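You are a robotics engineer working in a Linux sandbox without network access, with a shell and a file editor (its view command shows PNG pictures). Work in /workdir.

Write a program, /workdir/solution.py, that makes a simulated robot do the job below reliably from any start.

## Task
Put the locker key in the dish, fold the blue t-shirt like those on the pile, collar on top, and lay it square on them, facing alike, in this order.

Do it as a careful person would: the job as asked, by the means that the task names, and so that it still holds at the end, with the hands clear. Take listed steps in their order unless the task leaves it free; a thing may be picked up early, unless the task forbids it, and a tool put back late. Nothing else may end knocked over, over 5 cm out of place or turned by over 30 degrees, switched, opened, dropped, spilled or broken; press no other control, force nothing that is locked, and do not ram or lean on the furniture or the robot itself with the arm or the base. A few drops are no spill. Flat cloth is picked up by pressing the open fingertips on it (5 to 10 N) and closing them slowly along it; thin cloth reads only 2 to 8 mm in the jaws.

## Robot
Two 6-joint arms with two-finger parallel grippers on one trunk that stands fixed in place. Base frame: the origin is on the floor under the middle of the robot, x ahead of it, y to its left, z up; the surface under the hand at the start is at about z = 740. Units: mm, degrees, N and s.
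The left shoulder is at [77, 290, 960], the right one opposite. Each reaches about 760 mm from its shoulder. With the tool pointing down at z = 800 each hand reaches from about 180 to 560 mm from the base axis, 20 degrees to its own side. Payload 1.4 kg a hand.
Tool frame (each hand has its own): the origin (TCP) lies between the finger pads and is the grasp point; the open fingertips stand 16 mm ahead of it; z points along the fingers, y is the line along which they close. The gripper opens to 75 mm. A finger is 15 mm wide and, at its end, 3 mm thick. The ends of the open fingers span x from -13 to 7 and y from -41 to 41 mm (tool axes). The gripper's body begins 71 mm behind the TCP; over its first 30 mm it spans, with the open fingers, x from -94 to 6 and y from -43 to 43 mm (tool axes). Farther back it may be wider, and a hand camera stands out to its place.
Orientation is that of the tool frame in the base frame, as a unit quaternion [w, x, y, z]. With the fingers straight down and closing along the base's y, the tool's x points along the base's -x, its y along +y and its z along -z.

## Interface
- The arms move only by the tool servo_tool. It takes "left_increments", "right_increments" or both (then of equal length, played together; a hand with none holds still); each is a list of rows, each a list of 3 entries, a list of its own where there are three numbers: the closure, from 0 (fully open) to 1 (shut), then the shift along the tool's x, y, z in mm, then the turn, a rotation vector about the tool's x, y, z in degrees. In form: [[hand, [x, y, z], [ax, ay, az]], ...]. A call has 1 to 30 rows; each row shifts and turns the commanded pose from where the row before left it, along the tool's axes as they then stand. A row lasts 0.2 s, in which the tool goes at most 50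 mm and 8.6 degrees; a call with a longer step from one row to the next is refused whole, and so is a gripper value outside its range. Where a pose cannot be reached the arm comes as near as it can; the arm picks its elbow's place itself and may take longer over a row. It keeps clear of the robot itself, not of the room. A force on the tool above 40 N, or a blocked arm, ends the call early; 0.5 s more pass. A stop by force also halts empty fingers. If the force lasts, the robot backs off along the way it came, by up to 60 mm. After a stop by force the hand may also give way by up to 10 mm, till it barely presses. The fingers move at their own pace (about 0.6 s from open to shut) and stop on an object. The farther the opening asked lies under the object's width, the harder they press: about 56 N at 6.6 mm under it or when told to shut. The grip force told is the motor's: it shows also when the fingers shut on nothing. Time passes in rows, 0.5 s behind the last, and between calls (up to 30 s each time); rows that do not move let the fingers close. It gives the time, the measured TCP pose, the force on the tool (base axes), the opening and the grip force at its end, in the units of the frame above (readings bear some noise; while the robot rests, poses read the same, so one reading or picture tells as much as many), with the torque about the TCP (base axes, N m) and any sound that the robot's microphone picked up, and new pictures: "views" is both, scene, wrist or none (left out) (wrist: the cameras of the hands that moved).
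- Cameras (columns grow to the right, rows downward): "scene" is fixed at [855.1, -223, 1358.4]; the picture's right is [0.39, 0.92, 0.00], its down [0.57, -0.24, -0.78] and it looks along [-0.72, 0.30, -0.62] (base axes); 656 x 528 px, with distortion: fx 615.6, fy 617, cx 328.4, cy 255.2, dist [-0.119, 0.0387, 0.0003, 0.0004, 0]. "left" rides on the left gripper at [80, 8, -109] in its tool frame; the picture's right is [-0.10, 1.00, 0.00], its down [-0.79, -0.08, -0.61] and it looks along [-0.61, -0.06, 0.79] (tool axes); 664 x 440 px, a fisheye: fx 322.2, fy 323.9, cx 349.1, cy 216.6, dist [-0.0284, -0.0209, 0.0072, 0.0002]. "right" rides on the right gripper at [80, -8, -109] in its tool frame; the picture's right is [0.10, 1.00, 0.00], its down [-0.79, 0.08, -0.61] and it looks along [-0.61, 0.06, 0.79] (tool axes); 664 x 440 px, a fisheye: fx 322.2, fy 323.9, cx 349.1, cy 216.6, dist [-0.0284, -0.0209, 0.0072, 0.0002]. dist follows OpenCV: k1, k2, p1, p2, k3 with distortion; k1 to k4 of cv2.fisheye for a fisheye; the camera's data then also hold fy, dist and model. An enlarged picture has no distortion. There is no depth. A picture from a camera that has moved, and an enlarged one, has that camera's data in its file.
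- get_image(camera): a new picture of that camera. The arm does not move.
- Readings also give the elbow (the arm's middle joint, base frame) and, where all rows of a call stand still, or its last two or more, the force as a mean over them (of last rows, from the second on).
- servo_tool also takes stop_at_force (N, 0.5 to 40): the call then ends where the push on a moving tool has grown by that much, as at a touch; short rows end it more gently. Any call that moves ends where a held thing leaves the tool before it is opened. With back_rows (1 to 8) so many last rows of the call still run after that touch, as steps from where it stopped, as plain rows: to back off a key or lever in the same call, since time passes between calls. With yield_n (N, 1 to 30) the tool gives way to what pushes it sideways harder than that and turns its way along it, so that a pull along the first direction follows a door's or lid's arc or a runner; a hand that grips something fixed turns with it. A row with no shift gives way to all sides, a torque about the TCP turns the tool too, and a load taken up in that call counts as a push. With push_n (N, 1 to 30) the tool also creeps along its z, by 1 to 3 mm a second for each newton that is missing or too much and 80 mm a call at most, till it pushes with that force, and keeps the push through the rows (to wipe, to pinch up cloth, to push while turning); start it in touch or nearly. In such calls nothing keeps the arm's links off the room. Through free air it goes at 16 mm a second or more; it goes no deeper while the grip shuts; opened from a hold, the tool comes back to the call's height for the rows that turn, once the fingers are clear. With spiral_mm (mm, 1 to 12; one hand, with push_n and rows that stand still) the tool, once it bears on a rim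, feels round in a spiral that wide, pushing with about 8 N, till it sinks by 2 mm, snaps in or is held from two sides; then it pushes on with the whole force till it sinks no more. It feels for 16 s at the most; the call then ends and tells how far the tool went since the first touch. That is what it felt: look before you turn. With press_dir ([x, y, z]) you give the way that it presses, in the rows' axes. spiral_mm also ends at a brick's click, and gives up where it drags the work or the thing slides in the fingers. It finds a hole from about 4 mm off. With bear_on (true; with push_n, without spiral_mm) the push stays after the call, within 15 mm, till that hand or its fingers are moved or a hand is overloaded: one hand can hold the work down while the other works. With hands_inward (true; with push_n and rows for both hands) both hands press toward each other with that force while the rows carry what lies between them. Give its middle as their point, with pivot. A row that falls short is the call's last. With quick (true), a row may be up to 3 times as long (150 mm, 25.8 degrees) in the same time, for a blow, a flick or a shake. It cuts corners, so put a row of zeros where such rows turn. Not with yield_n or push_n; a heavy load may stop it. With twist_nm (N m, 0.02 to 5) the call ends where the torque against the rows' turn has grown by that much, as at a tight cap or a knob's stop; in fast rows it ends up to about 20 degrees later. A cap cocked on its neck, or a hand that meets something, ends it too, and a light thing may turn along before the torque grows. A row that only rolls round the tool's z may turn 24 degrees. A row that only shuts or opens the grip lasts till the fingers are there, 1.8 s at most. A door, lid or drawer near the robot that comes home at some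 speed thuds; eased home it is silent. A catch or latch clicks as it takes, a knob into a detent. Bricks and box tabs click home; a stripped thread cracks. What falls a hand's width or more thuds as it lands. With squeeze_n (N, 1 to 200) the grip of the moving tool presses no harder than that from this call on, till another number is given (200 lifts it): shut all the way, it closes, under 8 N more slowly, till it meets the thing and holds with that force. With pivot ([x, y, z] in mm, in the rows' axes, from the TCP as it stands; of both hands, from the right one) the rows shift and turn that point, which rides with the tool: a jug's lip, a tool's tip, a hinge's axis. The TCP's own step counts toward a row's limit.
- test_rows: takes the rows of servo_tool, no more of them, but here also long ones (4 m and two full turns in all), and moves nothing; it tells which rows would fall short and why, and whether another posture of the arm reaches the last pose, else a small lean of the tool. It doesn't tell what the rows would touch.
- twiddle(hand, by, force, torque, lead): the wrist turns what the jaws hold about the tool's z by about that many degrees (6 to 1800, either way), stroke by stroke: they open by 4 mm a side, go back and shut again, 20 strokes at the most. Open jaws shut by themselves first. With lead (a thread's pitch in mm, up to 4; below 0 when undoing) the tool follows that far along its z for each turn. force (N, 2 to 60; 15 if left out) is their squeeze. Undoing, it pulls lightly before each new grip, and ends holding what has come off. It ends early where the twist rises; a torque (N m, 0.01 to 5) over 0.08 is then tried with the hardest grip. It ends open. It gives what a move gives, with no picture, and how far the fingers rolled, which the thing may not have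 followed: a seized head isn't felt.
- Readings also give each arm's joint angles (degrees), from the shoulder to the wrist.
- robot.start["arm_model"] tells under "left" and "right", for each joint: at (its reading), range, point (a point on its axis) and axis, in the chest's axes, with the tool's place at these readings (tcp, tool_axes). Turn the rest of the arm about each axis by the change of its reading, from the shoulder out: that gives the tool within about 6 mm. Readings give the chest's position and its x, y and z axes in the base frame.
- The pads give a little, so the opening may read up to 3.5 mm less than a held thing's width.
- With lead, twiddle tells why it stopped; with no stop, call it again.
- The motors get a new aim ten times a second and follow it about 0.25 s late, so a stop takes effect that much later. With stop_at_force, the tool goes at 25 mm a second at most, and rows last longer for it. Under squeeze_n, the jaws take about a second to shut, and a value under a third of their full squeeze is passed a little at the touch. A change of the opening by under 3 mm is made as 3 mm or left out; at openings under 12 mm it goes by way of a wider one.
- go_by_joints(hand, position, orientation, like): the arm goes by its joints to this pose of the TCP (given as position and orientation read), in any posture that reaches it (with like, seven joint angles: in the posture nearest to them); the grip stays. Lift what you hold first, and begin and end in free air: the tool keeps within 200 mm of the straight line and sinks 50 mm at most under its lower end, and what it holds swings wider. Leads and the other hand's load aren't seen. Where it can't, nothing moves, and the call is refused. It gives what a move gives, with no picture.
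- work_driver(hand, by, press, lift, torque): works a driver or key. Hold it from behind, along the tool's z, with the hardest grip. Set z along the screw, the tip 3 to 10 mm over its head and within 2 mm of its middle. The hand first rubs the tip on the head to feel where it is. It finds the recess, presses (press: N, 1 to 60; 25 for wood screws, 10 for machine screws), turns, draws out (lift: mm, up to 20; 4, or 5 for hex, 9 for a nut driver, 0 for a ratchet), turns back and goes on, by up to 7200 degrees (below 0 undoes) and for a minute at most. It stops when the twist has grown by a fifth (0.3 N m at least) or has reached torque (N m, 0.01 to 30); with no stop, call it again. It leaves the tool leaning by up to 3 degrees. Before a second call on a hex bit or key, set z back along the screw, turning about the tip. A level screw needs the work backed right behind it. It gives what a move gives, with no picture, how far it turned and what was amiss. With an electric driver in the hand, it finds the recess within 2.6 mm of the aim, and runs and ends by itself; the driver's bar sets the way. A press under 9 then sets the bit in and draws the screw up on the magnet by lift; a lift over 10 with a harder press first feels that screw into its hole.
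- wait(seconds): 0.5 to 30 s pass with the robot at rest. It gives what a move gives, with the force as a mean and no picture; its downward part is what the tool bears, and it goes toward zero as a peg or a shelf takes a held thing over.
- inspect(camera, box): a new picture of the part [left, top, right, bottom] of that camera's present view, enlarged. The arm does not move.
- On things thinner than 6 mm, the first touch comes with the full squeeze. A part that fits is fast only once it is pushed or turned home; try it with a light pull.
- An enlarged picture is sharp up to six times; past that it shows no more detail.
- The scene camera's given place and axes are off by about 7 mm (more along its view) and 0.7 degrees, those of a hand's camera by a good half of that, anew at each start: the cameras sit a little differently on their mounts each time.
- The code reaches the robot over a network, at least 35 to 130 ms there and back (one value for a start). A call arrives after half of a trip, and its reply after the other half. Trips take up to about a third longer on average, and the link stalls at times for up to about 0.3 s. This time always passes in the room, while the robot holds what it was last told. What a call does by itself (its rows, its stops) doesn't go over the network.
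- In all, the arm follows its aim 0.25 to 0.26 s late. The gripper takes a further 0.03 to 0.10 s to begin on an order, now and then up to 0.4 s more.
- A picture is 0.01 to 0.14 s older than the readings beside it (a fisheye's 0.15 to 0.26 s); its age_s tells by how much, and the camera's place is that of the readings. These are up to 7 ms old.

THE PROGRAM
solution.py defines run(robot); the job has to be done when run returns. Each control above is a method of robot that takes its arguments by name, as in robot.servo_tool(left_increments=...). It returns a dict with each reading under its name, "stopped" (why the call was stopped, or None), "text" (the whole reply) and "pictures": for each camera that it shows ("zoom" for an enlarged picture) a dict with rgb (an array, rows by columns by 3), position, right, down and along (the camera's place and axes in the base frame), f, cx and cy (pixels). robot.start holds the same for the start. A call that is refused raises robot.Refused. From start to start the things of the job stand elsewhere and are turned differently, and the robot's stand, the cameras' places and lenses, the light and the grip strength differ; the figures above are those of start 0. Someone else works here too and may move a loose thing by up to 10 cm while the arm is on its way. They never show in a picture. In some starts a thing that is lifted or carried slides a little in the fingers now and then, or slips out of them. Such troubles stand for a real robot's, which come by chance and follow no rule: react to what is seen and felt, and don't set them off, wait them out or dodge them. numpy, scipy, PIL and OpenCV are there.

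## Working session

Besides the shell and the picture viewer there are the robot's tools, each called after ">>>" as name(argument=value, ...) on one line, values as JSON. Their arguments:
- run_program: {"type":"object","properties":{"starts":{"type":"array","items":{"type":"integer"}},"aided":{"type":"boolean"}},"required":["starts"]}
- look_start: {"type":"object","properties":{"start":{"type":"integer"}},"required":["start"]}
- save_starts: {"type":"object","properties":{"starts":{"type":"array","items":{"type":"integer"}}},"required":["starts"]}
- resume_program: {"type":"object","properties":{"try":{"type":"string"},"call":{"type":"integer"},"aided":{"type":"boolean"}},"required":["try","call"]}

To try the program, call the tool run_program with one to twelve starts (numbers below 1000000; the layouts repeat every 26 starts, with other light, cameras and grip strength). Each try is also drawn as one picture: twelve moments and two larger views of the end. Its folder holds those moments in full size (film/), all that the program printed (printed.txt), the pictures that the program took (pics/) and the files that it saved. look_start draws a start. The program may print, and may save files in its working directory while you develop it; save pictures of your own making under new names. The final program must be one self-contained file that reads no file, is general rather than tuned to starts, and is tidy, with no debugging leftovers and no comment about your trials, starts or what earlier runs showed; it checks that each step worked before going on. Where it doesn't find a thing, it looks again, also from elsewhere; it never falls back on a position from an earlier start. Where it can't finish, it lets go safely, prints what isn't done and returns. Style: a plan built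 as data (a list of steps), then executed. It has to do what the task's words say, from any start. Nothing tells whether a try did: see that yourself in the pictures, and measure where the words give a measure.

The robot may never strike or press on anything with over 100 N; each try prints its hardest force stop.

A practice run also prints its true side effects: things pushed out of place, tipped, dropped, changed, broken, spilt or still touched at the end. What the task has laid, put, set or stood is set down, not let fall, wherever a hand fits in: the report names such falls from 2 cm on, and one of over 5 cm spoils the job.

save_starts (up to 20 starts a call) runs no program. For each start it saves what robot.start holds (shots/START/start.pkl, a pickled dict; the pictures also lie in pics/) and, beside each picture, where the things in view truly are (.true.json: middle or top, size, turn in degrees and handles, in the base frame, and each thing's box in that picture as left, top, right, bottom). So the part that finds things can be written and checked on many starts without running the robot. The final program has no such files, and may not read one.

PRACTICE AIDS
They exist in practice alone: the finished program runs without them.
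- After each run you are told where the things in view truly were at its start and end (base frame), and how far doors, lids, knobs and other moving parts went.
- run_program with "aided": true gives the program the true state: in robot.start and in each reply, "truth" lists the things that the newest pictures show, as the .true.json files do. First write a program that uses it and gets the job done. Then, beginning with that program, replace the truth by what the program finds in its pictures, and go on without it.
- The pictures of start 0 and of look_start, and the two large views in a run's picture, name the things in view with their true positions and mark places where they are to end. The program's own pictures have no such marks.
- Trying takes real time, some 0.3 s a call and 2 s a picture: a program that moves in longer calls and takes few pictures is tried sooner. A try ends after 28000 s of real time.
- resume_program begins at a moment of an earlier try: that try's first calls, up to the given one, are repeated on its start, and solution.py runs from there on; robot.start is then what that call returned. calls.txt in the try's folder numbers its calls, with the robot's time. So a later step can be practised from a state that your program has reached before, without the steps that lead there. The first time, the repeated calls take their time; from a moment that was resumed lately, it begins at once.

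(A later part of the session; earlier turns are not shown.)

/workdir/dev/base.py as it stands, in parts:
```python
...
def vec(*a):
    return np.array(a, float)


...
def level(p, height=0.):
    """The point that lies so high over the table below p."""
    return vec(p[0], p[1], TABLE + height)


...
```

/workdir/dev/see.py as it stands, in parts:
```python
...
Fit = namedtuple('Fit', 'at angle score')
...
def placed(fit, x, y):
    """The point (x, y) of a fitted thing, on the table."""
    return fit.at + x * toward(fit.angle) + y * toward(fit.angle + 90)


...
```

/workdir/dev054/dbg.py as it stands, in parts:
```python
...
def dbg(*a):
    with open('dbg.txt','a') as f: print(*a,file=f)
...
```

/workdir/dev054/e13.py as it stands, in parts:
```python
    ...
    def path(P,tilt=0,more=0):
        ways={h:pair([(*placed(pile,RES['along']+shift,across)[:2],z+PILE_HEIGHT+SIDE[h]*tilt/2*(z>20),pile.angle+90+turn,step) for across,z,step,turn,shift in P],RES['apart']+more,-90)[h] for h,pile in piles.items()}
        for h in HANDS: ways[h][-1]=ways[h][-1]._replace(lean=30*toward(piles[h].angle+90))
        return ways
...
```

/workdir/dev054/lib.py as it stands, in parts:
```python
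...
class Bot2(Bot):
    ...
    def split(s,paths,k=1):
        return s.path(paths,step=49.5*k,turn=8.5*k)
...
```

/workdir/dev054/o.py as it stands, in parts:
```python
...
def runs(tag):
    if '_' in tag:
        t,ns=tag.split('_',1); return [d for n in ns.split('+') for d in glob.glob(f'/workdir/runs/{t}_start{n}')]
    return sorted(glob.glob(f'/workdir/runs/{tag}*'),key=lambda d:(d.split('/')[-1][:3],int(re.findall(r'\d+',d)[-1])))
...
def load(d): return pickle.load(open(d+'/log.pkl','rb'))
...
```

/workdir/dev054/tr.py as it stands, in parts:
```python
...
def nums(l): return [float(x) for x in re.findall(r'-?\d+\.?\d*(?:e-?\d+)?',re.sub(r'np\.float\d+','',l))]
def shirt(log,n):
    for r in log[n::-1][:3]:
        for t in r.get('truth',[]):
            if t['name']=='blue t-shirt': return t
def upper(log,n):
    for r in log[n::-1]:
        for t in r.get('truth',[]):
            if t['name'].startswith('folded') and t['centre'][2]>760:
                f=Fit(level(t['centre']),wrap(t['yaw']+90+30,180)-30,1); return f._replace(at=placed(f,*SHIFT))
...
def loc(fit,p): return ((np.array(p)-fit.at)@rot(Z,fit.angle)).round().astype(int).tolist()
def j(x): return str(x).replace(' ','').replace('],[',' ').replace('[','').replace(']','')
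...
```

View /workdir/view/s.png

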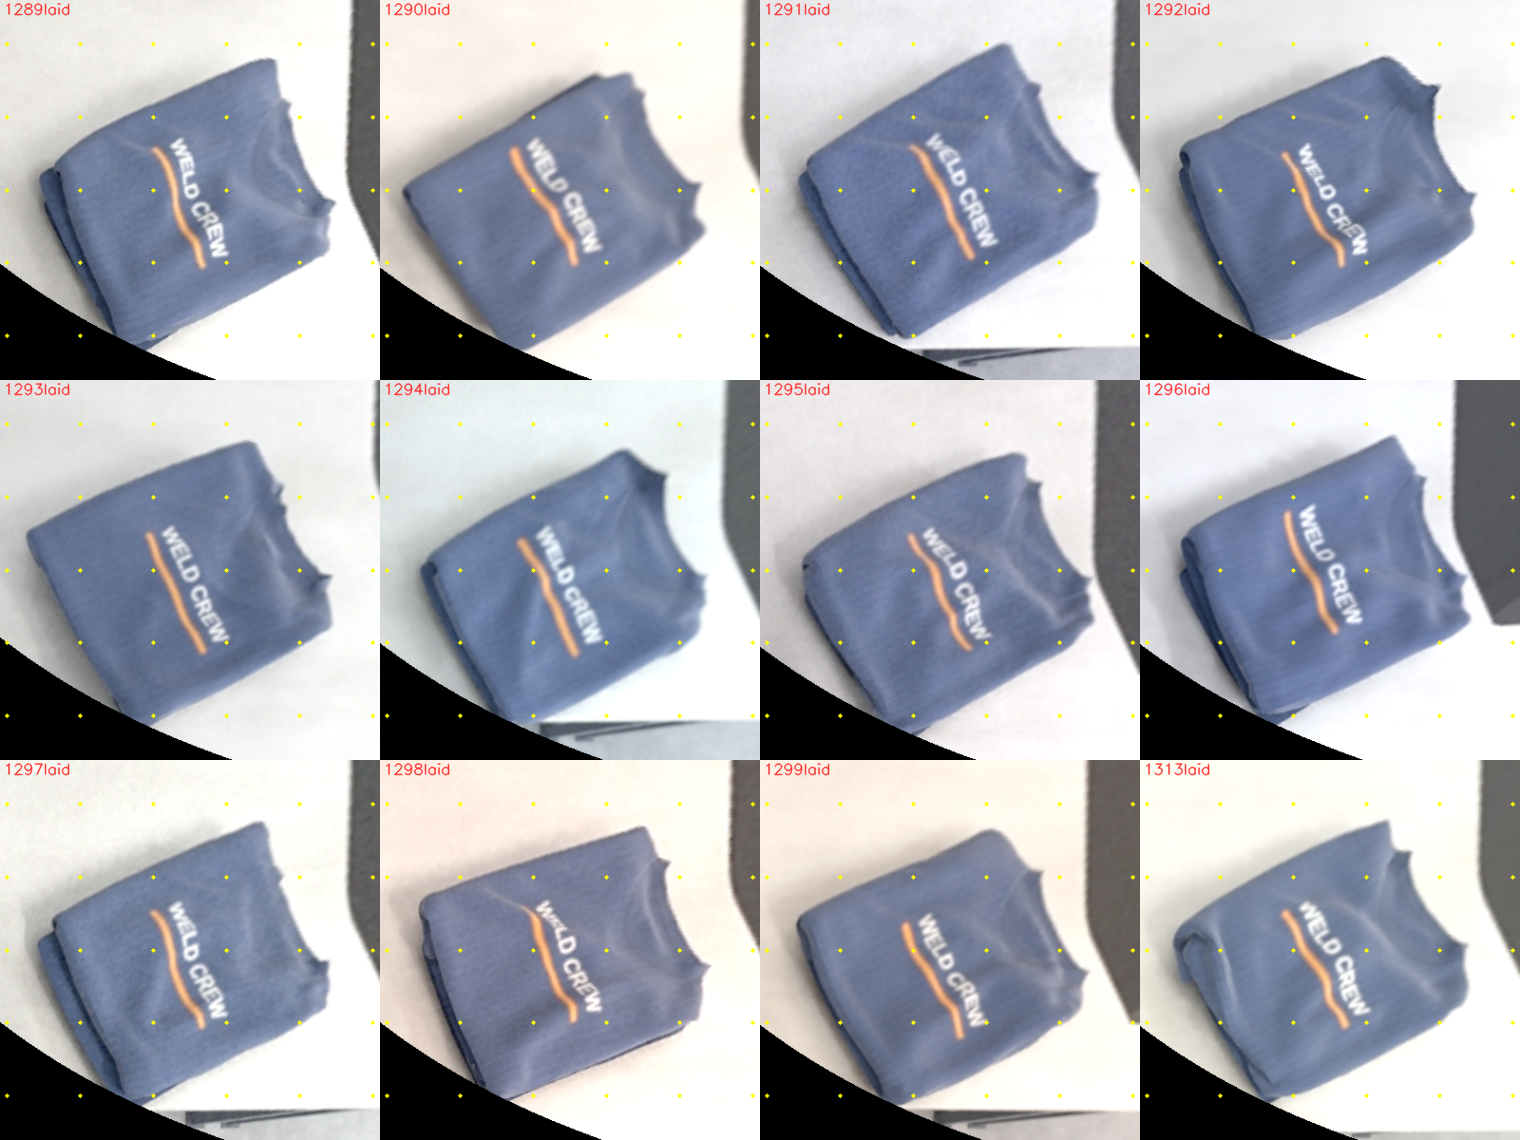

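```bash
cd /workdir; cat dev/en.py; cat > /tmp/ah2.py <<'E'
import sys; sys.path.insert(0,'/workdir/dev')
from tr import *
rows=[]
for tag in sys.argv[1:]:
  for d in runs(tag):
    try: log=load(d)
    except Exception: continue
    R={}; pile=None; off=log[-1]['offsets']
    for l in open(d+'/dbg.txt'):
        if l[0]=='#': n=int(l[1:].split()[0])
        if l.startswith('mark'): pile=upper(log,n)
        if l.startswith('close'):
            v=nums(l); t=shirt(log,n)
            if not t: continue
            seen=Fit(vec(*v[5:8]),v[8],1)
            s=Fit(placed(Fit(level(t['neck']),v[8],1),-208,0),v[8],1)
            (a,b)=[loc(s,p) for p in t['own_corners'][:2]]
            R['hem']=(a[0],b[0],b[1]); R['box']=[loc(s,p)[0] for p in t['corners'][:2]]
        if l.startswith('reach'):
            v=nums(l); R['back']=v[0]; R['ahead']=min(v[1]-22,np.clip(440-2*v[0]-28,130 if tag>='057' else 0,165))
        if l.startswith('gaps') and 'back' in R: R.setdefault('g',[]).append(nums(l))
        if l.startswith('inward'): R['in']=round(nums(l)[0])
        if l.startswith('laid0') and pile:
            t=shirt(log,n)
            R['gend']=[r['right_finger_gap'] for r in log[n-8:n] if r['right_finger_gap']<15][-1:]
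            if t: c=[loc(pile,p)[:2] for p in t['corners']]; c=sorted(c,key=lambda p:(p[0]>0,-p[1])); R['c']=c; R['n']=loc(pile,t['neck'])[:2]; R['hl']=[loc(pile,p)[0]+42 for p in t['own_corners'][:2]]
    if 'c' in R and 'hem' in R: rows.append((d[-13:-10]+d[-5:],R))
for n,r in sorted(rows,key=lambda r:r[1]['hl'][0]-r[1]['hem'][0]):
    print(n,'dL %4d dR %4d'%(r['hl'][0]-r['hem'][0],r['hl'][1]-r['hem'][1]),'hem',j(list(r['hem'])),'box',j(r['box']),'back',int(r['back']),'ahead',int(r['ahead']),'margin',int(r['hem'][1]-r['ahead']),'in',r.get('in'),'g',j(r['g']),r['gend'],'shear',r['c'][0][0]-r['c'][1][0],'neck',j(r['n']))
E
python3 /tmp/ah2.py 056 057
```

```text
import sys; sys.path.insert(0,'/workdir/dev')
from tr import *
for d in runs(sys.argv[1]):
    log=load(d); name=d.split('start')[-1]; n=len(log)-1
    ks=[k for k in range(n,0,-1) if sum(t['name'].startswith('folded') and t['centre'][2]>760 for t in log[k].get('truth',[]))]
    k=ks[0]; t=shirt(log,k); pile=upper(log,k)
    lo=[x for r in log[::-1] for x in r.get('truth',[]) if x['name'].startswith('folded') and x['centre'][2]<760][0]
    print(name,'end',n-k,j([loc(pile,p)[:2] for p in t['corners']]),'| neck',j(loc(pile,t['neck'])),'| top',int(t['top_z']-779),'lower',j(loc(pile,lo['centre'])[:2]),round(wrap(lo['yaw']+90-pile.angle,180)))
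056t1287 dL  -59 dR   36 hem 108,43,-234 box -136,-166 back 163 ahead 86 margin -43 in 16 g 2.8,7.1 4.9,3.9 [3.5] shear -64 neck 140,58
057t1293 dL  -43 dR   12 hem 160,117,-176 box -121,-146 back 140 ahead 131 margin -14 in 8 g 2.2,5.6 8.2,5.6 [5.0] shear -15 neck 131,0
057t1295 dL  -40 dR  -13 hem 137,124,-225 box -144,-148 back 145 ahead 130 margin -6 in 12 g 2.1,5.9 3.2,5.9 [3.7] shear -11 neck 154,-1
056t1281 dL  -25 dR    0 hem 184,165,-234 box -130,-142 back 130 ahead 152 margin 13 in 13 g 5.9,7.6 [6.6] shear -13 neck 149,3
056t1285 dL  -17 dR   -7 hem 170,160,-223 box -118,-143 back 137 ahead 137 margin 23 in -1 g 2.0,7.8 4.0,4.5 [4.0] shear 8 neck 160,-4
057t1313 dL  -10 dR    5 hem 118,111,-193 box -151,-144 back 146 ahead 130 margin -19 in -3 g 1.9,6.9 6.5,6.8 [3.9] shear -13 neck 154,2
056t1277 dL   -7 dR   14 hem 165,141,-220 box -130,-156 back 136 ahead 139 margin 2 in -9 g 3.9,7.4 [4.7] shear -3 neck 161,-14
056t1280 dL   -7 dR    7 hem 158,138,-218 box -138,-146 back 140 ahead 131 margin 7 in 9 g 4.0,6.1 [4.4] shear 24 neck 146,-3
056t1279 dL   -5 dR    8 hem 154,143,-229 box -138,-152 back 140 ahead 131 margin 12 in 1 g 2.8,6.1 3.4,6.1 [5.3] shear -3 neck 149,-5
057t1290 dL   -4 dR  -17 hem 109,145,-215 box -160,-131 back 142 ahead 130 margin 15 in 0 g 1.9,2.7 5.7,4.9 [4.2] shear -21 neck 148,-6
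056t1283 dL   -3 dR   16 hem 197,144,-245 box -120,-145 back 131 ahead 149 margin -5 in 8 g 2.7,6.4 5.0,6.4 [4.3] shear 19 neck 157,-15
057t1297 dL   -3 dR   -8 hem 198,156,-226 box -113,-140 back 134 ahead 143 margin 13 in 0 g 2.0,5.2 3.8,5.2 [4.6] shear 14 neck 163,-10
057t1294 dL   -1 dR  -11 hem 176,146,-216 box -125,-136 back 134 ahead 144 margin 2 in 4 g 2.8,8.1 5.6,7.8 [4.3] shear 8 neck 152,-3
057t1298 dL   -1 dR   -2 hem 151,148,-214 box -139,-142 back 141 ahead 130 margin 18 in 6 g 2.5,7.9 2.3,7.9 6.5,7.9 [4.5] shear 0 neck 157,8
056t1284 dL    0 dR   -8 hem 159,129,-169 box -137,-136 back 135 ahead 141 margin -12 in -7 g 1.8,4.9 3.1,4.9 [4.2] shear 5 neck 153,0
057t1299 dL    0 dR  -30 hem 162,174,-239 box -136,-125 back 136 ahead 139 margin 35 in 16 g 1.9,6.0 6.0,6.0 [4.7] shear 3 neck 146,-26
056t1278 dL    1 dR   22 hem 206,113,-225 box -105,-163 back 142 ahead 128 margin -15 in 16 g 2.0,5.9 8.1,5.9 [5.2] shear 23 neck 158,-2
056t1282 dL    3 dR   19 hem 168,84,-193 box -126,-152 back 147 ahead 118 margin -34 in 13 g 2.8,6.7 3.7,6.7 [4.7] shear -7 neck 158,5
057t1291 dL    5 dR    3 hem 175,145,-217 box -123,-138 back 141 ahead 130 margin 15 in 3 g 6.2,8.4 [4.7] shear 25 neck 157,-12
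057t1292 dL    7 dR   10 hem 178,139,-238 box -132,-148 back 135 ahead 141 margin -2 in 4 g 4.2,7.5 [7.2] shear 20 neck 164,-9
056t1288 dL   10 dR    6 hem 172,122,-212 box -119,-142 back 142 ahead 127 margin -5 in 9 g 2.2,8.4 4.8,8.4 [5.0] shear 11 neck 159,-8
057t1296 dL   18 dR  -17 hem 141,146,-215 box -137,-143 back 131 ahead 149 margin -3 in -6 g 3.0,5.1 [4.8] shear 13 neck 149,-9
057t1289 dL   21 dR  -14 hem 168,154,-234 box -126,-147 back 146 ahead 130 margin 24 in 8 g 1.9,6.3 3.4,6.3 [4.8] shear 24 neck 164,-15
056t1286 dL   39 dR  -23 hem 126,162,-199 box -148,-135 back 141 ahead 130 margin 32 in -9 g 2.0,5.9 3.0,5.9 [5.6] shear -1 neck 162,-9
```

```bash
cd /workdir; cat /tmp/lf.py; cat /tmp/lr.py; cat /tmp/hm.py; cat /tmp/hm2.py
```

```text
import sys; sys.path.insert(0,'/workdir/dev')
from tr import *
rows=[]
for tag in sys.argv[1].split(','):
  for d in runs(tag):
    log=load(d); D={}
    for l in open(d+'/dbg.txt'):
        if l[0]=='#': n=int(l[1:].split()[0])
        for k in ('half ','close','reach','inward','mark','laid ','laid0','survey'):
            if l.startswith(k) and k not in D: D[k]=(n,nums(l))
        if l.startswith('gaps'): gaps=nums(l)
        if l.startswith('choice'): ch=nums(l)
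        if l.startswith('sight'): D.setdefault('sight',[]).append(nums(l))
    pile=upper(log,D['mark'][0]); t=shirt(log,D['laid '][0]); c=np.array([loc(pile,p)[:2] for p in t['corners']])
    C={k:c[np.argmax(c@v)] for k,v in dict(RL=(-1,1),RR=(-1,-1),FR=(1,-1),FL=(1,1)).items()}
    cl=D['close'][1]; back,front,ang=D['reach'][1]; chest=Fit(vec(*cl[:3]),ang,1); neck=Fit(vec(*cl[5:8]),ang,1); inward=D['inward'][1][0]
    ahead=min(165,front-22,440-2*back-28); rear=placed(chest,12-back,inward-139); fore=placed(neck,ahead-198,-135); line=heading(fore-rear)
    off=log[-1]['offsets']; n=D['half '][0]; top=Map([View(log[n],h,off[h]) for h in HANDS],height=6.)
    st=Fit(vec(*D['half '][1][:3]),line,1); h=shirt(log,n); oc=np.array(h['own_corners']); nf=Fit(level(h['neck']),line,1)
    f=dict(run=int(d.split('/')[-1][:3]),st=int(d[-4:]),inw=inward,skew=heading(neck.at-chest.at)-D['half '][1][5],lc=line-D['half '][1][5],ls=line-D['half '][1][3],back=back,front=front,ahead=ahead,gl=gaps[0],gr=gaps[1],leanL=ch[1],leanR=ch[3],
      bL=top.extent(placed(st,0,135),line+180,200),bR=top.extent(placed(st,0,-135),line+180,200),bLL=top.extent(placed(st,0,200),line+180,200),fL=top.extent(placed(st,0,135),line,260),fR=top.extent(placed(st,0,-135),line,260),
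      eL=top.extent(placed(st,-90,0),line+90,300),sl=top.extent(placed(st,110,0),line+90,400),hemL=loc(nf,oc[0])[0],hemR=loc(nf,oc[1])[0],apart=norm(fore-rear),px=pile.at[0],py=pile.at[1],pa=pile.angle,
      mx=loc(pile,vec(*D['mark'][1][:3]))[0],my=loc(pile,vec(*D['mark'][1][:3]))[1],ma=np.mean([D['mark'][1][3]]+[s[3] for s in D['sight']])-pile.angle,
      nx=loc(pile,t['neck'])[0],ny=loc(pile,t['neck'])[1],top=t['top_z']-779)
    for k,v in C.items(): f[k+'x'],f[k+'y']=v
    rows.append(f)
pickle.dump(rows,open('/tmp/lf.pkl','wb'))
import numpy as np, itertools, pickle
np.set_printoptions(precision=2,suppress=True,linewidth=160)
O=pickle.load(open('/tmp/lf.pkl','rb')); C={k:np.array([o[k] for o in O],float) for k in O[0]}; n=len(O)
for k in ('RLx','RRx','FLx','FRx','nx'): C[k]+=4*(C['run']==52)
for k in ('RLy','FLy'): C[k]-=7*(C['run']==52)
C['bd']=C['bL']-C['bR']; C['fd']=C['fL']-C['fR']
def loo(t,fs):
    A=np.c_[np.ones(n),*[C[f]-C[f].mean() for f in fs]]; b=np.linalg.lstsq(A,C[t],rcond=None)[0]; H=A@np.linalg.pinv(A); e=(C[t]-A@b)/(1-np.diag(H)); return e.std(),b
F='inw skew lc ls back front ahead gl gr leanL leanR bL bR bLL fL fR eL sl hemL hemR apart px py pa ma bd fd'.split()
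print({f:(int(C[f].mean()),round(float(C[f].std()),1)) for f in F})
for t in 'RLx RLy RRx RRy FLx FLy FRx FRy nx ny top'.split():
    s=''
    for k in (1,2,3):
        e,fs=min((loo(t,fs)[0],fs) for fs in itertools.combinations(F,k)); s+=' | %.1f %s'%(e,' '.join('%s%+.2f'%x for x in zip(fs,loo(t,fs)[1][1:])))
    print(t,C[t].mean().round(),C[t].std().round(1),s)
import sys; sys.path.insert(0,'/workdir/dev')
from tr import *
rows=[]; ims=[]; lab=[]
def believed(d):
    S=[]
    for l in open(d+'/dbg.txt'):
        if l.startswith('mark'): m=nums(l); S=[]
        if l.startswith('sight'): S.append(nums(l))
    a=np.mean([m[3]]+[s[3] for s in S]); return {h:Fit(vec(*s[:3])+47*toward(a),a,1) for h,s in zip(('right','left'),S)}
for d in runs(sys.argv[1]):
    log=load(d); off=log[-1]['offsets']; pile=upper(log,index(d,'mark')); B=believed(d)
    for k in range(4):
        n=index(d,'lay %d'%k)
        if n is None: continue
        t=shirt(log,n); c=np.array([loc(pile,p)[:2] for p in t['corners']])
        f=dict(st=int(d[-4:]),k=k,nx=loc(pile,t['neck'])[0],ny=loc(pile,t['neck'])[1])
        for q,v in dict(RL=(-1,1),RR=(-1,-1),FR=(1,-1),FL=(1,1)).items(): f[q+'x'],f[q+'y']=c[np.argmax(c@v)]
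        w=View(log[n],'left',off['left']); P=B['left']
        xs,zs=np.meshgrid(np.arange(-230,-90,1.),np.arange(0,100,1.))
        m=w.sample(w.cloth().astype('f4'),placed(P,0,128)+xs[...,None]*toward(P.angle)+zs[...,None]*Z)
        e=-90-m.sum(1); f['eS']=e[48:80].min(); f['eP']=e[20:36].min(); f['e0']=e[2:12].min(); f['eall']=e.min()
        w=View(log[n],'right',off['right']); P=B['right']; top=Map([w],height=50.)
        for y in (-60,0,60,100): f['F%d'%y]=60+top.extent(placed(P,60,y),P.angle,160)
        for x in (0,60,110): f['L%d'%x]=60+top.extent(placed(P,x,60),P.angle+90,200)
        m=(top.value>0)&(np.linalg.norm(top.points-P.at,axis=2)<330); q=((top.points[m]-P.at)@rot(Z,P.angle))[:,:2]; f['cx'],f['cy']=q[np.argmax(q@(1,1))]; f['cd']=(q@(1,1)).max()
        cam=(w.at-P.at)@rot(Z,P.angle); f['az']=cam[0]+(f['cx']-cam[0])*(128-cam[1])/(f['cy']-cam[1])
        for nm,v in (('az2',(.6,1)),('az3',(1,1.3))):
            e=q[np.argmax(q@v)]; f[nm]=cam[0]+(e[0]-cam[0])*(128-cam[1])/(e[1]-cam[1])
        xs,zs=np.meshgrid(np.arange(80,260,1.),np.arange(0,100,1.))
        m=w.sample(w.cloth().astype('f4'),placed(P,0,128)+xs[...,None]*toward(P.angle)+zs[...,None]*Z); e=80+m.sum(1)
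        for z in (40,50,55,60): f['v%d'%z]=e[z]
        st=Map([w],View.stripe,72.); q=((st.points[st.value>0]-P.at)@rot(Z,P.angle))[:,:2]; q=q[(abs(q[:,0]+47)<60)&(abs(q[:,1])<140)]
        f['sx'],f['sy']=(q[q[:,1]>np.percentile(q[:,1],70)].mean(0)[0],q[:,1].max()) if len(q)>5 else (-47,80)
        for h in HANDS:
            p,R=forward(h,joints(log[n],h)+off[h])[:2]; f[h[0]+'x'],f[h[0]+'y'],_=loc(B[h],p+12*R[:,2])
        rows.append(f)
        if k==0:
            xs,ys=np.meshgrid(np.arange(220,-120,-1.),np.arange(220,-200,-1.),indexing='ij')
            im=w.sample(gam(w.rgb),P.at+xs[...,None]*toward(P.angle)+ys[...,None]*toward(P.angle+90)+50*Z)
            for x,y in list(c)+[loc(pile,t['neck'])[:2]]: cv2.circle(im,(int(220-y),int(220-x)),3,(255,0,0),-1)
            cv2.rectangle(im,(220-136,220-176),(220+136,400),(255,255,0)); ims.append(im); lab.append(d[-4:])
pickle.dump(rows,open('/tmp/hm.pkl','wb')); sheet(ims,4,400,lab)
import numpy as np, itertools, pickle
np.set_printoptions(precision=2,suppress=True,linewidth=160)
O=pickle.load(open('/tmp/hm.pkl','rb')); C={k:np.array([o[k] for o in O],float) for k in O[0]}; n=len(O)
C['S']=(C['RLx']+C['FLx'])/2; C['W']=(C['RLy']+C['FLy'])/2; C['rel']=C['eS']-C['eP']; C['rel0']=C['eS']-C['e0']
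def loo(t,fs):
    A=np.c_[np.ones(n),*[C[f]-C[f].mean() for f in fs]]; e=np.zeros(n)
    for s in set(C['st']):
        m=C['st']==s; e[m]=C[t][m]-A[m]@np.linalg.lstsq(A[~m],C[t][~m],rcond=None)[0]
    return e.std(),np.linalg.lstsq(A,C[t],rcond=None)[0]
F='az az2 az3 v40 v50 v55 v60 eS eP e0 eall rel rel0 F-60 F0 F60 F100 L0 L60 L110 cx cy cd sx sy lx ly rx ry'.split()
print({f:(int(C[f].mean()),round(float(C[f].std()),1)) for f in F})
for t in 'S RLx FLx'.split():
    s=''
    for k in (1,2,3):
        for e,fs in sorted((loo(t,fs)[0],fs) for fs in itertools.combinations(F,k))[:2]: s+=' | %.1f %s'%(e,' '.join('%s%+.2f'%x for x in zip(fs,loo(t,fs)[1][1:])))
    print(t,C[t].mean().round(),C[t].std().round(1),s)

for r in O:
    if r['k'] in (0,2): print(r['st'],r['k'],'RL',r['RLx'],r['RLy'],'FL',r['FLx'],r['FLy'],'|',*(int(r[k]) for k in 'eS eP e0 az az2 az3'.split()))
```

```bash
cd /workdir; sed -i "s/ahead=min(165,front-22,440-2\*back-28); rear=placed(chest,12-back/run=int(d.split('\/')[-1][:3]); ins=12 if run<56 else (20,30)[int(d[-1])%2] if run==56 else 22; ahead=min(front-22,np.clip(440-2*back-28,130*(run>56),165)); rear=placed(chest,ins-back/" /tmp/lf.py; python3 /tmp/lf.py 056,057; cat > /tmp/lr2.py <<'E'
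import numpy as np, itertools, pickle
np.set_printoptions(precision=2,suppress=True,linewidth=160)
O=[o for o in pickle.load(open('/tmp/lf.pkl','rb')) if o['st']!=1287]; C={k:np.array([o[k] for o in O],float) for k in O[0]}; n=len(O)
for k in ('RLx','RRx','FLx','FRx','nx'): C[k]+=3*(C['run']==57)
for k in ('RLy','FLy'): C[k]-=4*(C['run']==57)
C['bd']=C['bL']-C['bR']; C['fd']=C['fL']-C['fR']; C['S']=C['RLx']-C['RRx']; C['hd']=C['hemL']-C['hemR']
def loo(t,fs):
    A=np.c_[np.ones(n),*[C[f]-C[f].mean() for f in fs]]; b=np.linalg.lstsq(A,C[t],rcond=None)[0]; H=A@np.linalg.pinv(A); e=(C[t]-A@b)/(1-np.diag(H)); return e.std(),b
F='inw skew lc ls back front ahead gl gr leanL leanR bL bR bLL fL fR eL sl hemL hemR hd apart px py pa ma mx my bd fd'.split()
print({f:(int(C[f].mean()),round(float(C[f].std()),1)) for f in F})
for t in 'S RLx RLy RRx RRy FLx FLy FRx FRy nx ny top'.split():
    s=''
    for k in (1,1.5,2,3):
        e,fs=sorted((loo(t,fs)[0],fs) for fs in itertools.combinations(F,int(k)))[int(k==1.5)]; s+=' | %.1f %s'%(e,' '.join('%s%+.2f'%x for x in zip(fs,loo(t,fs)[1][1:])))
    print(t,C[t].mean().round(),C[t].std().round(1),s)
for i in np.argsort(C['RLx']): print(*(('%s %.0f' if k not in('skew','lc','ls') else '%s %.1f')%(k,C[k][i]) for k in 'st RLx S FLx nx ny inw skew lc ls bL bR bLL fL fR hemL hemR mx'.split()))
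E
python3 /tmp/lr2.py
```

```text
{'inw': (4, 7.5), 'skew': (0, 2.7), 'lc': (0, 0.9), 'ls': (0, 1.3), 'back': (139, 4.9), 'front': (184, 3.2), 'ahead': (135, 8.2), 'gl': (4, 1.5), 'gr': (6, 1.1), 'leanL': (22, 5.8), 'leanR': (32, 4.6), 'bL': (134, 6.5), 'bR': (138, 5.4), 'bLL': (132, 7.1), 'fL': (188, 4.8), 'fR': (189, 6.8), 'eL': (245, 4.2), 'sl': (278, 11.1), 'hemL': (-45, 18.9), 'hemR': (-68, 18.6), 'hd': (22, 20.5), 'apart': (260, 6.1), 'px': (504, 13.0), 'py': (-363, 9.6), 'pa': (-63, 2.6), 'ma': (0, 0.8), 'mx': (-58, 9.4), 'my': (-4, 10.2), 'bd': (-3, 5.3), 'fd': (-1, 8.0)}
S 6.0 13.3  | 11.8 hemL+0.41 | 13.0 eL-1.46 | 11.4 gl-2.82 hemL+0.44 | 11.1 gl-3.18 hemL+0.44 mx+0.43
RLx -172.0 14.1  | 12.0 hemL+0.48 | 13.5 fR-0.94 | 11.4 skew-1.79 hemL+0.60 | 10.4 skew-3.22 back+1.50 hemL+0.88
RLy 128.0 10.7  | 10.4 ma-5.88 | 10.6 front+1.28 | 8.1 front+2.12 ma-8.92 | 6.8 front+2.27 pa-1.68 ma-10.54
RRx -178.0 6.5  | 6.7 mx-0.20 | 6.8 apart-0.28 | 6.4 front+0.94 mx-0.31 | 6.2 front+1.23 leanL+0.42 mx-0.26
RRy -138.0 8.7  | 8.7 fL+0.80 | 9.0 bd-0.47 | 8.3 front+1.24 fL+1.03 | 7.7 lc-5.59 fL+1.03 hd+0.22
FLx 155.0 11.8  | 11.4 inw-0.75 | 11.8 skew-2.03 | 9.8 leanL+1.84 leanR-2.47 | 8.2 skew-5.20 back+2.72 bLL-1.95
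FLy 131.0 8.8  | 8.3 apart-0.85 | 8.9 pa-1.41 | 7.5 fR+0.52 apart-1.02 | 6.7 bL-0.58 fR+0.66 apart-1.16
FRx 145.0 8.2  | 7.6 ahead-0.55 | 8.0 back+0.80 | 7.0 ahead-0.57 sl-0.29 | 6.9 ls-2.43 ahead-0.55 gl-1.22
FRy -140.0 7.5  | 7.3 hemR-0.23 | 7.6 ahead-0.40 | 6.9 hemR-0.28 mx-0.28 | 6.0 bLL+0.70 hd+0.29 mx-0.46
nx 168.0 7.5  | 7.5 bd-0.56 | 7.5 sl-0.25 | 7.0 bR+0.74 hemL+0.19 | 6.1 lc-9.19 ahead-1.24 bLL-1.69
ny -5.0 7.5  | 7.1 hemR-0.20 | 7.5 leanL-0.44 | 7.1 hemR-0.21 my-0.20 | 7.1 bL-1.35 bLL+1.26 hemR-0.21
top 43.0 4.8  | 5.0 px-0.14 | 5.0 bd+0.23 | 4.8 ahead+0.27 hemR-0.20 | 4.7 ahead+0.33 leanL-0.26 hemR-0.16
st 1290 RLx -202 S -20 FLx 158 nx 164 ny -1 inw -0 skew -0.6 lc 0.3 ls 1.8 bL 143 bR 145 bLL 140 fL 193 fR 189 hemL -86 hemR -74 mx -58
st 1293 RLx -199 S -15 FLx 130 nx 152 ny 0 inw 8 skew 2.1 lc 1.0 ls 0.4 bL 136 bR 138 bLL 138 fL 178 fR 185 hemL -62 hemR -81 mx -52
st 1279 RLx -189 S -1 FLx 148 nx 155 ny 1 inw 1 skew -0.3 lc 0.4 ls 1.2 bL 139 bR 139 bLL 139 fL 192 fR 196 hemL -50 hemR -68 mx -50
st 1281 RLx -189 S -14 FLx 134 nx 154 ny 3 inw 13 skew 3.6 lc 1.4 ls 0.9 bL 123 bR 128 bLL 123 fL 193 fR 202 hemL -27 hemR -39 mx -78
st 1313 RLx -189 S -13 FLx 153 nx 162 ny 0 inw -3 skew -1.4 lc 0.1 ls 1.9 bL 146 bR 146 bLL 144 fL 191 fR 194 hemL -76 hemR -107 mx -49
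st 1295 RLx -182 S -11 FLx 154 nx 167 ny -1 inw 12 skew 3.3 lc 1.3 ls 1.3 bL 141 bR 140 bLL 133 fL 181 fR 195 hemL -65 hemR -89 mx -77
st 1277 RLx -175 S -2 FLx 166 nx 180 ny -12 inw -9 skew -3.3 lc -0.2 ls -0.6 bL 139 bR 137 bLL 133 fL 180 fR 196 hemL -54 hemR -58 mx -50
st 1299 RLx -175 S 4 FLx 141 nx 168 ny -26 inw 16 skew 5.9 lc 2.8 ls 1.2 bL 126 bR 137 bLL 120 fL 195 fR 188 hemL -28 hemR -51 mx -74
st 1285 RLx -174 S 7 FLx 151 nx 166 ny -3 inw -1 skew -0.8 lc 0.3 ls 1.3 bL 132 bR 139 bLL 130 fL 189 fR 184 hemL -43 hemR -44 mx -66
st 1282 RLx -173 S -1 FLx 147 nx 172 ny 5 inw 13 skew 3.6 lc 1.4 ls -2.2 bL 143 bR 148 bLL 144 fL 186 fR 192 hemL -49 hemR -116 mx -55
st 1298 RLx -172 S -1 FLx 154 nx 173 ny 8 inw 6 skew 1.4 lc 0.9 ls 0.9 bL 132 bR 140 bLL 132 fL 196 fR 193 hemL -53 hemR -63 mx -71
st 1296 RLx -171 S 11 FLx 158 nx 159 ny -8 inw -6 skew -2.4 lc -0.1 ls 2.1 bL 135 bR 128 bLL 131 fL 187 fR 202 hemL -62 hemR -66 mx -69
st 1294 RLx -169 S 8 FLx 157 nx 166 ny -3 inw 4 skew 0.7 lc 0.7 ls 0.8 bL 131 bR 132 bLL 127 fL 184 fR 188 hemL -29 hemR -65 mx -54
st 1284 RLx -169 S 11 FLx 155 nx 167 ny 0 inw -7 skew -2.8 lc -0.2 ls 1.2 bL 135 bR 137 bLL 135 fL 186 fR 185 hemL -47 hemR -80 mx -49
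st 1280 RLx -167 S 23 FLx 140 nx 161 ny -2 inw 9 skew 2.3 lc 1.1 ls -0.2 bL 136 bR 138 bLL 135 fL 187 fR 184 hemL -48 hemR -72 mx -50
st 1292 RLx -167 S 20 FLx 153 nx 173 ny -6 inw 4 skew 0.6 lc 0.7 ls -1.3 bL 128 bR 134 bLL 127 fL 193 fR 195 hemL -31 hemR -68 mx -55
st 1288 RLx -165 S 11 FLx 156 nx 169 ny -5 inw 9 skew 2.2 lc 1.0 ls 1.3 bL 138 bR 143 bLL 137 fL 189 fR 180 hemL -48 hemR -76 mx -58
st 1286 RLx -159 S 11 FLx 181 nx 177 ny -12 inw -9 skew -4.0 lc -1.0 ls 2.9 bL 143 bR 142 bLL 141 fL 188 fR 190 hemL -67 hemR -57 mx -63
st 1289 RLx -159 S 24 FLx 175 nx 176 ny -14 inw 8 skew 2.1 lc 1.0 ls 1.5 bL 136 bR 147 bLL 133 fL 185 fR 185 hemL -43 hemR -51 mx -63
st 1291 RLx -156 S 23 FLx 160 nx 173 ny -11 inw 3 skew 0.5 lc 0.7 ls -0.4 bL 137 bR 140 bLL 136 fL 182 fR 188 hemL -41 hemR -56 mx -54
st 1283 RLx -155 S 18 FLx 150 nx 169 ny -14 inw 8 skew 1.9 lc 1.1 ls -2.1 bL 127 bR 130 bLL 125 fL 193 fR 187 hemL -21 hemR -53 mx -49
st 1278 RLx -152 S 23 FLx 163 nx 174 ny -3 inw 16 skew 6.3 lc 3.3 ls 0.3 bL 126 bR 137 bLL 119 fL 191 fR 187 hemL -10 hemR -86 mx -49
st 1297 RLx -148 S 14 FLx 171 nx 177 ny -11 inw 0 skew -0.5 lc 0.3 ls 2.6 bL 124 bR 142 bLL 122 fL 189 fR 171 hemL -13 hemR -50 mx -63
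```

```bash
cd /workdir; python3 /tmp/hm.py 056; python3 /tmp/hm2.py; cat /tmp/rear.py; python3 /tmp/rear.py 056 'lay 0'
```

```text
{'az': (155, 10.1), 'az2': (151, 15.2), 'az3': (154, 9.8), 'v40': (180, 17.1), 'v50': (169, 21.3), 'v55': (159, 32.3), 'v60': (149, 34.5), 'eS': (-172, 16.2), 'eP': (-171, 15.1), 'e0': (-158, 16.8), 'eall': (-175, 14.6), 'rel': (0, 10.1), 'rel0': (-13, 10.0), 'F-60': (99, 12.6), 'F0': (131, 12.7), 'F60': (158, 11.3), 'F100': (166, 16.0), 'L0': (158, 45.3), 'L60': (173, 17.6), 'L110': (172, 17.3), 'cx': (169, 16.7), 'cy': (162, 20.4), 'cd': (332, 35.0), 'sx': (-29, 15.2), 'sy': (65, 18.7), 'lx': (-154, 5.5), 'ly': (-132, 4.5), 'rx': (102, 12.6), 'ry': (-122, 1.3)}
S -13.0 15.8  | 6.8 eS+0.90 | 8.5 sx+0.95 | 3.5 az3+0.72 eS+0.62 | 3.8 az2+0.49 sx+0.62 | 2.1 az+0.79 eall+0.36 sx+0.32 | 2.4 az3+0.80 eall+0.41 sx+0.30
RLx -177.0 22.9  | 7.8 eS+1.37 | 11.3 F60+1.86 | 4.0 eS+1.22 L60+0.30 | 5.0 v50+0.27 eS+1.13 | 3.8 v55+0.21 eS+0.84 sx+0.34 | 3.9 v40+0.11 eS+1.16 L60+0.24
FLx 151.0 12.4  | 7.7 az3+1.07 | 8.1 az+1.02 | 5.6 az2+1.91 v55-0.71 | 6.6 az3+1.54 v60-0.20 | 3.0 az2+2.07 v55-1.17 cd+0.37 | 4.4 az2+1.57 v50+0.71 v55-1.03
1277 0 RL -175 120 FL 166 131 | -164 -163 -153 150 138 150
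1278 0 RL -152 117 FL 163 134 | -157 -176 -158 169 169 169
1279 0 RL -190 110 FL 145 131 | -187 -174 -158 149 149 149
1280 0 RL -167 129 FL 138 119 | -165 -165 -146 146 146 146
1281 0 RL -190 123 FL 133 131 | -178 -162 -150 145 145 145
1282 0 RL -174 132 FL 146 142 | -175 -171 -157 154 154 154
1283 0 RL -155 134 FL 153 124 | -155 -163 -149 163 155 155
1284 0 RL -170 126 FL 151 128 | -160 -161 -146 154 154 154
1285 0 RL -175 140 FL 149 136 | -173 -158 -150 152 152 152
1286 0 RL -162 121 FL 177 129 | -163 -172 -165 174 174 174
1287 0 RL -243 136 FL 137 133 | -217 -218 -211 138 112 138
1288 0 RL -166 129 FL 157 126 | -166 -173 -158 162 162 162
import sys; sys.path.insert(0,'/workdir/dev')
from tr import *
ims=[];lab=[]
for d in runs(sys.argv[1]):
    log=load(d); off=log[-1]['offsets']; pile=upper(log,index(d,'mark'))
    for key in sys.argv[2].split(','):
        n=index(d,key); t=shirt(log,n); w=View(log[n],'left',off['left'])
        ys,zs=np.meshgrid(np.arange(190,-190,-.72),np.arange(110,-25,-.72))
        P=placed(pile,-176,0)+ys[...,None]*toward(pile.angle+90)+zs[...,None]*Z
        im=w.sample((255*(gam(w.rgb)/255)**.7).astype('u1'),P)
        c=np.array([loc(pile,p) for p in t['corners']]); RL=c[np.argmax(c@(-1,1,0))]; RR=c[np.argmax(c@(-1,-1,0))]
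        g=[nums(l) for l in open(d+'/dbg.txt') if l.startswith('gaps')][-1]
        ims.append(im); lab.append('%s %s %s %s g%s'%(d[-4:],key[-1],j(RL[:2].tolist()),j(RR[:2].tolist()),g))
sheet(ims,3,528,lab)
```

View /workdir/view/s.png

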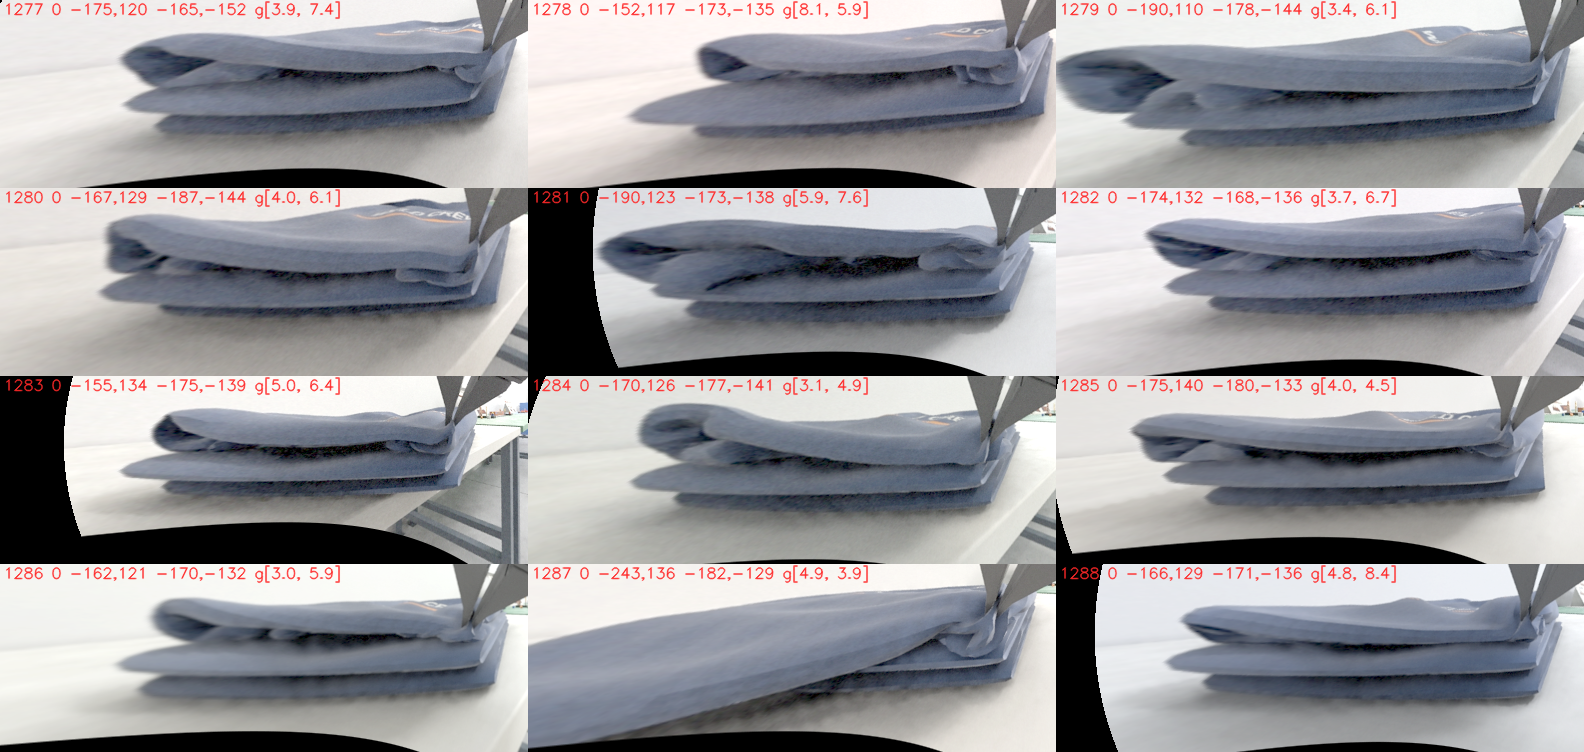

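```bash
cd /workdir; python3 /tmp/hm.py '05[56]'; python3 /tmp/hm2.py | head -4; cat > /tmp/hm3.py <<'E'
exec(open('/tmp/hm2.py').read().split("F='az")[0])
ok=C['st']!=1287
for k in C: C[k]=C[k][ok]
n=ok.sum()
for t in ('S','RLx','FLx'):
  for fs in (['eS'],['rel'],['az'],['az3'],['eS','az'],['rel','az'],['eS','eP','az'],['eS','eP','az3'],['eS','eP','az','sx'],['eS','eP','e0','az'],['eS','eP','az','rx']):
    e,b=loo(t,fs); print(t,round(C[t].std(),1),fs,round(e,1),b)
print({k:round(C[k].mean(),1) for k in ('S','RLx','FLx','eS','eP','az','az3')})
for i in range(n):
    if C['k'][i]<2: print(*(int(C[k][i]) for k in 'st k S RLx FLx eS eP az'.split()))
E
python3 /tmp/hm3.py; cat runs/055_start1255/solution.py | sed -n '/^def lay_and_correct/,$p'
```

```text
{'az': (152, 20.0), 'az2': (143, 20.1), 'az3': (148, 21.3), 'v40': (187, 20.1), 'v50': (172, 19.9), 'v55': (162, 25.9), 'v60': (145, 33.1), 'eS': (-167, 16.4), 'eP': (-170, 11.4), 'e0': (-155, 10.9), 'eall': (-174, 12.5), 'rel': (2, 11.9), 'rel0': (-12, 11.9), 'F-60': (105, 11.3), 'F0': (139, 11.4), 'F60': (170, 14.2), 'F100': (173, 18.8), 'L0': (166, 49.0), 'L60': (183, 24.0), 'L110': (178, 23.2), 'cx': (165, 21.3), 'cy': (164, 24.1), 'cd': (330, 32.7), 'sx': (-40, 11.2), 'sy': (78, 15.6), 'lx': (-167, 9.1), 'ly': (-133, 4.6), 'rx': (109, 11.2), 'ry': (-122, 1.8)}
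S -10.0 15.2  | 10.5 rel+0.96 | 10.9 v40+0.57 | 8.0 v40+0.41 eS+0.48 | 8.1 eS+0.48 F100+0.43 | 6.9 rel+0.50 F60+0.56 sx+0.44 | 7.1 eS+0.55 F100+0.33 ly+0.91
RLx -174.0 18.7  | 12.4 eS+0.92 | 13.4 rel+1.14 | 10.1 v60+0.20 eS+0.84 | 10.1 eS+0.82 cd+0.20 | 9.0 v60+0.15 eS+0.89 ly+1.13 | 9.0 v55+0.18 eS+0.87 ly+1.18
FLx 154.0 14.4  | 10.1 v40+0.55 | 10.1 F100+0.58 | 8.8 rel+0.46 F100+0.45 | 8.8 rel0+0.48 F100+0.45 | 8.7 rel0+0.45 F100+0.42 sx+0.21 | 8.8 v40+0.39 rel0+0.44 sx+0.20
S 14.2 ['eS'] 11.8 [-9.41  0.65]
S 14.2 ['rel'] 9.1 [-9.41  0.96]
S 14.2 ['az'] 14.3 [-9.41  0.29]
S 14.2 ['az3'] 14.3 [-9.41  0.26]
S 14.2 ['eS', 'az'] 11.1 [-9.41  0.59  0.19]
S 14.2 ['rel', 'az'] 8.9 [-9.41  0.89  0.15]
S 14.2 ['eS', 'eP', 'az'] 10.2 [-9.41  0.9  -0.74  0.14]
S 14.2 ['eS', 'eP', 'az3'] 10.2 [-9.41  0.9  -0.76  0.13]
S 14.2 ['eS', 'eP', 'az', 'sx'] 9.9 [-9.41  0.83 -0.63  0.13  0.22]
S 14.2 ['eS', 'eP', 'e0', 'az'] 12.1 [-9.41  0.92 -0.63 -0.2   0.13]
S 14.2 ['eS', 'eP', 'az', 'rx'] 10.5 [-9.41  0.89 -0.74  0.14  0.02]
RLx 16.6 ['eS'] 12.0 [-172.71    0.83]
RLx 16.6 ['rel'] 10.1 [-172.71    1.13]
RLx 16.6 ['az'] 17.4 [-172.71    0.23]
RLx 16.6 ['az3'] 17.3 [-172.71    0.22]
RLx 16.6 ['eS', 'az'] 11.9 [-172.71    0.81    0.09]
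RLx 16.6 ['rel', 'az'] 10.4 [-172.71    1.1     0.05]
RLx 16.6 ['eS', 'eP', 'az'] 11.1 [-172.71    1.11   -0.75    0.05]
RLx 16.6 ['eS', 'eP', 'az3'] 11.0 [-172.71    1.11   -0.76    0.05]
RLx 16.6 ['eS', 'eP', 'az', 'sx'] 10.6 [-172.71    1.03   -0.62    0.03    0.27]
RLx 16.6 ['eS', 'eP', 'e0', 'az'] 12.4 [-172.71    1.08   -0.88    0.22    0.06]
RLx 16.6 ['eS', 'eP', 'az', 'rx'] 11.5 [-172.71    1.11   -0.75    0.05   -0.03]
FLx 14.4 ['eS'] 14.3 [153.9    0.47]
FLx 14.4 ['rel'] 11.8 [153.9    0.79]
FLx 14.4 ['az'] 13.8 [153.9    0.35]
FLx 14.4 ['az3'] 14.0 [153.9   0.3]
FLx 14.4 ['eS', 'az'] 13.1 [153.9    0.38   0.28]
FLx 14.4 ['rel', 'az'] 11.1 [153.9    0.68   0.24]
FLx 14.4 ['eS', 'eP', 'az'] 12.3 [153.9    0.68  -0.73   0.24]
FLx 14.4 ['eS', 'eP', 'az3'] 12.5 [153.9    0.69  -0.76   0.2 ]
FLx 14.4 ['eS', 'eP', 'az', 'sx'] 12.4 [153.9    0.63  -0.64   0.23   0.17]
FLx 14.4 ['eS', 'eP', 'e0', 'az'] 14.3 [153.9    0.76  -0.38  -0.63   0.21]
FLx 14.4 ['eS', 'eP', 'az', 'rx'] 12.8 [153.9    0.67  -0.74   0.24   0.08]
{'S': np.float64(-9.4), 'RLx': np.float64(-172.7), 'FLx': np.float64(153.9), 'eS': np.float64(-166.9), 'eP': np.float64(-169.5), 'az': np.float64(152.4), 'az3': np.float64(148.8)}
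1252 0 5 -157 168 -169 -182 169
1252 1 11 -146 168 -160 -182 165
1253 0 -10 -174 154 -173 -175 147
1253 1 -6 -173 160 -177 -176 152
1255 0 -36 -197 125 -186 -164 124
1255 1 -39 -204 125 -198 -188 131
1256 0 -11 -178 156 -171 -173 161
1256 1 -4 -171 163 -169 -173 201
1257 0 -32 -194 129 -174 -169 140
1257 1 -35 -194 124 -177 -170 133
1259 0 -21 -192 150 -172 -163 145
1259 1 -22 -199 154 -175 -167 151
1261 0 -19 -189 150 -193 -181 150
1261 1 -17 -182 147 -195 -179 149
1263 0 -9 -161 143 -156 -158 150
1263 1 -13 -169 142 -149 -158 151
1264 0 -5 -169 159 -155 -161 142
1264 1 2 -159 163 -152 -162 138
1266 0 -19 -183 145 -182 -172 159
1266 1 -15 -186 155 -181 -172 161
1268 0 -2 -165 160 -170 -165 142
1268 1 -6 -171 159 -172 -167 144
1273 0 -10 -169 149 -149 -153 199
1273 1 -12 -172 147 -151 -153 140
1277 0 -4 -175 166 -164 -163 150
1278 0 5 -152 163 -157 -176 169
1279 0 -22 -190 145 -187 -174 149
1280 0 -14 -167 138 -165 -165 146
1281 0 -28 -190 133 -178 -162 145
1282 0 -14 -174 146 -175 -171 154
1283 0 -1 -155 153 -155 -163 163
1284 0 -9 -170 151 -160 -161 154
1285 0 -13 -175 149 -173 -158 152
1286 0 7 -162 177 -163 -172 174
1288 0 -4 -166 157 -166 -173 162
def lay_and_correct(self, piles, along, apart):
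    arms=self.arms
    for k,(f,l) in enumerate(((0,0),(0,0),(15,-10),(0,0))):
        if k:
            self.carry(**{h:[w[-2],w[-3]._replace(tip=(w[-3].tip+w[-2].tip)/2+130*Z),w[3]] for h,w in ways.items()})
        ways=self.lay(piles,along,apart,f,l)
        arms.move(**{h:arms.way[h] for h in HANDS},rest=1,views='wrist'); dbg('lay',k,f,l,[arms.gap(h) for h in HANDS])
Job.lay_and_correct=lay_and_correct
PLAN=PLAN[:-2]
```

```bash
cd /workdir; python3 dev/tr.py 055 l | grep -v 'lay [23]'; python3 /tmp/rear.py 055_1255+1257+1259+1263+1268+1261 'lay 0,lay 1,lay 2'
```

```text
1252 lay 0 -157,122 -165,-129 144,-124 168,126 | neck 163,-11,43 | top 48 hem 137,112
1252 lay 1 -146,123 -158,-128 147,-122 168,134 | neck 172,-8,41 | top 49 hem 143,115
1253 lay 0 -174,128 -176,-137 143,-127 154,133 | neck 159,-6,41 | top 42 hem 118,126
1253 lay 1 -173,122 -176,-136 143,-128 160,132 | neck 160,-7,41 | top 41 hem 120,127
1255 lay 0 -197,129 -198,-149 134,-119 125,133 | neck 135,8,41 | top 46 hem 83,69
1255 lay 1 -204,130 -200,-150 134,-123 125,130 | neck 139,6,41 | top 40 hem 34,65
1256 lay 0 -178,106 -171,-127 134,-116 156,123 | neck 152,-3,45 | top 46 hem 101,115
1256 lay 1 -171,99 -167,-128 138,-118 163,106 | neck 154,-6,41 | top 47 hem 86,122
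1257 lay 0 -194,127 -191,-147 142,-133 129,138 | neck 148,-6,41 | top 42 hem 111,119
1257 lay 1 -194,131 -180,-158 143,-133 124,147 | neck 150,-5,41 | top 42 hem 113,119
1259 lay 0 -192,95 -190,-146 129,-128 150,122 | neck 151,-4,41 | top 47 hem 91,85
1259 lay 1 -199,98 -190,-146 129,-125 154,117 | neck 154,-5,41 | top 49 hem 56,86
1261 lay 0 -189,103 -176,-129 127,-139 150,129 | neck 156,3,41 | top 47 hem 80,89
1261 lay 1 -182,127 -177,-129 128,-138 147,125 | neck 159,3,41 | top 49 hem 53,87
1263 lay 0 -161,123 -185,-144 129,-137 143,124 | neck 156,-9,41 | top 46 hem 126,95
1263 lay 1 -169,111 -186,-145 133,-138 142,124 | neck 155,-6,41 | top 47 hem 127,100
1264 lay 0 -169,126 -187,-142 142,-122 159,125 | neck 154,-16,44 | top 43 hem 143,115
1264 lay 1 -159,132 -188,-140 143,-120 163,128 | neck 156,-15,42 | top 42 hem 149,122
1266 lay 0 -183,125 -174,-132 141,-120 145,125 | neck 149,-14,41 | top 44 hem 84,117
1266 lay 1 -186,118 -174,-132 143,-119 155,113 | neck 155,-17,41 | top 46 hem 70,100
1268 lay 0 -165,136 -168,-135 129,-120 160,124 | neck 148,0,51 | top 46 hem 145,96
1268 lay 1 -171,125 -168,-133 121,-124 159,125 | neck 145,-1,47 | top 47 hem 140,93
1273 lay 0 -169,122 -167,-146 134,-135 149,119 | neck 154,-12,46 | top 48 hem 108,123
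1273 lay 1 -172,123 -167,-146 137,-129 147,119 | neck 152,-11,43 | top 45 hem 105,123
```

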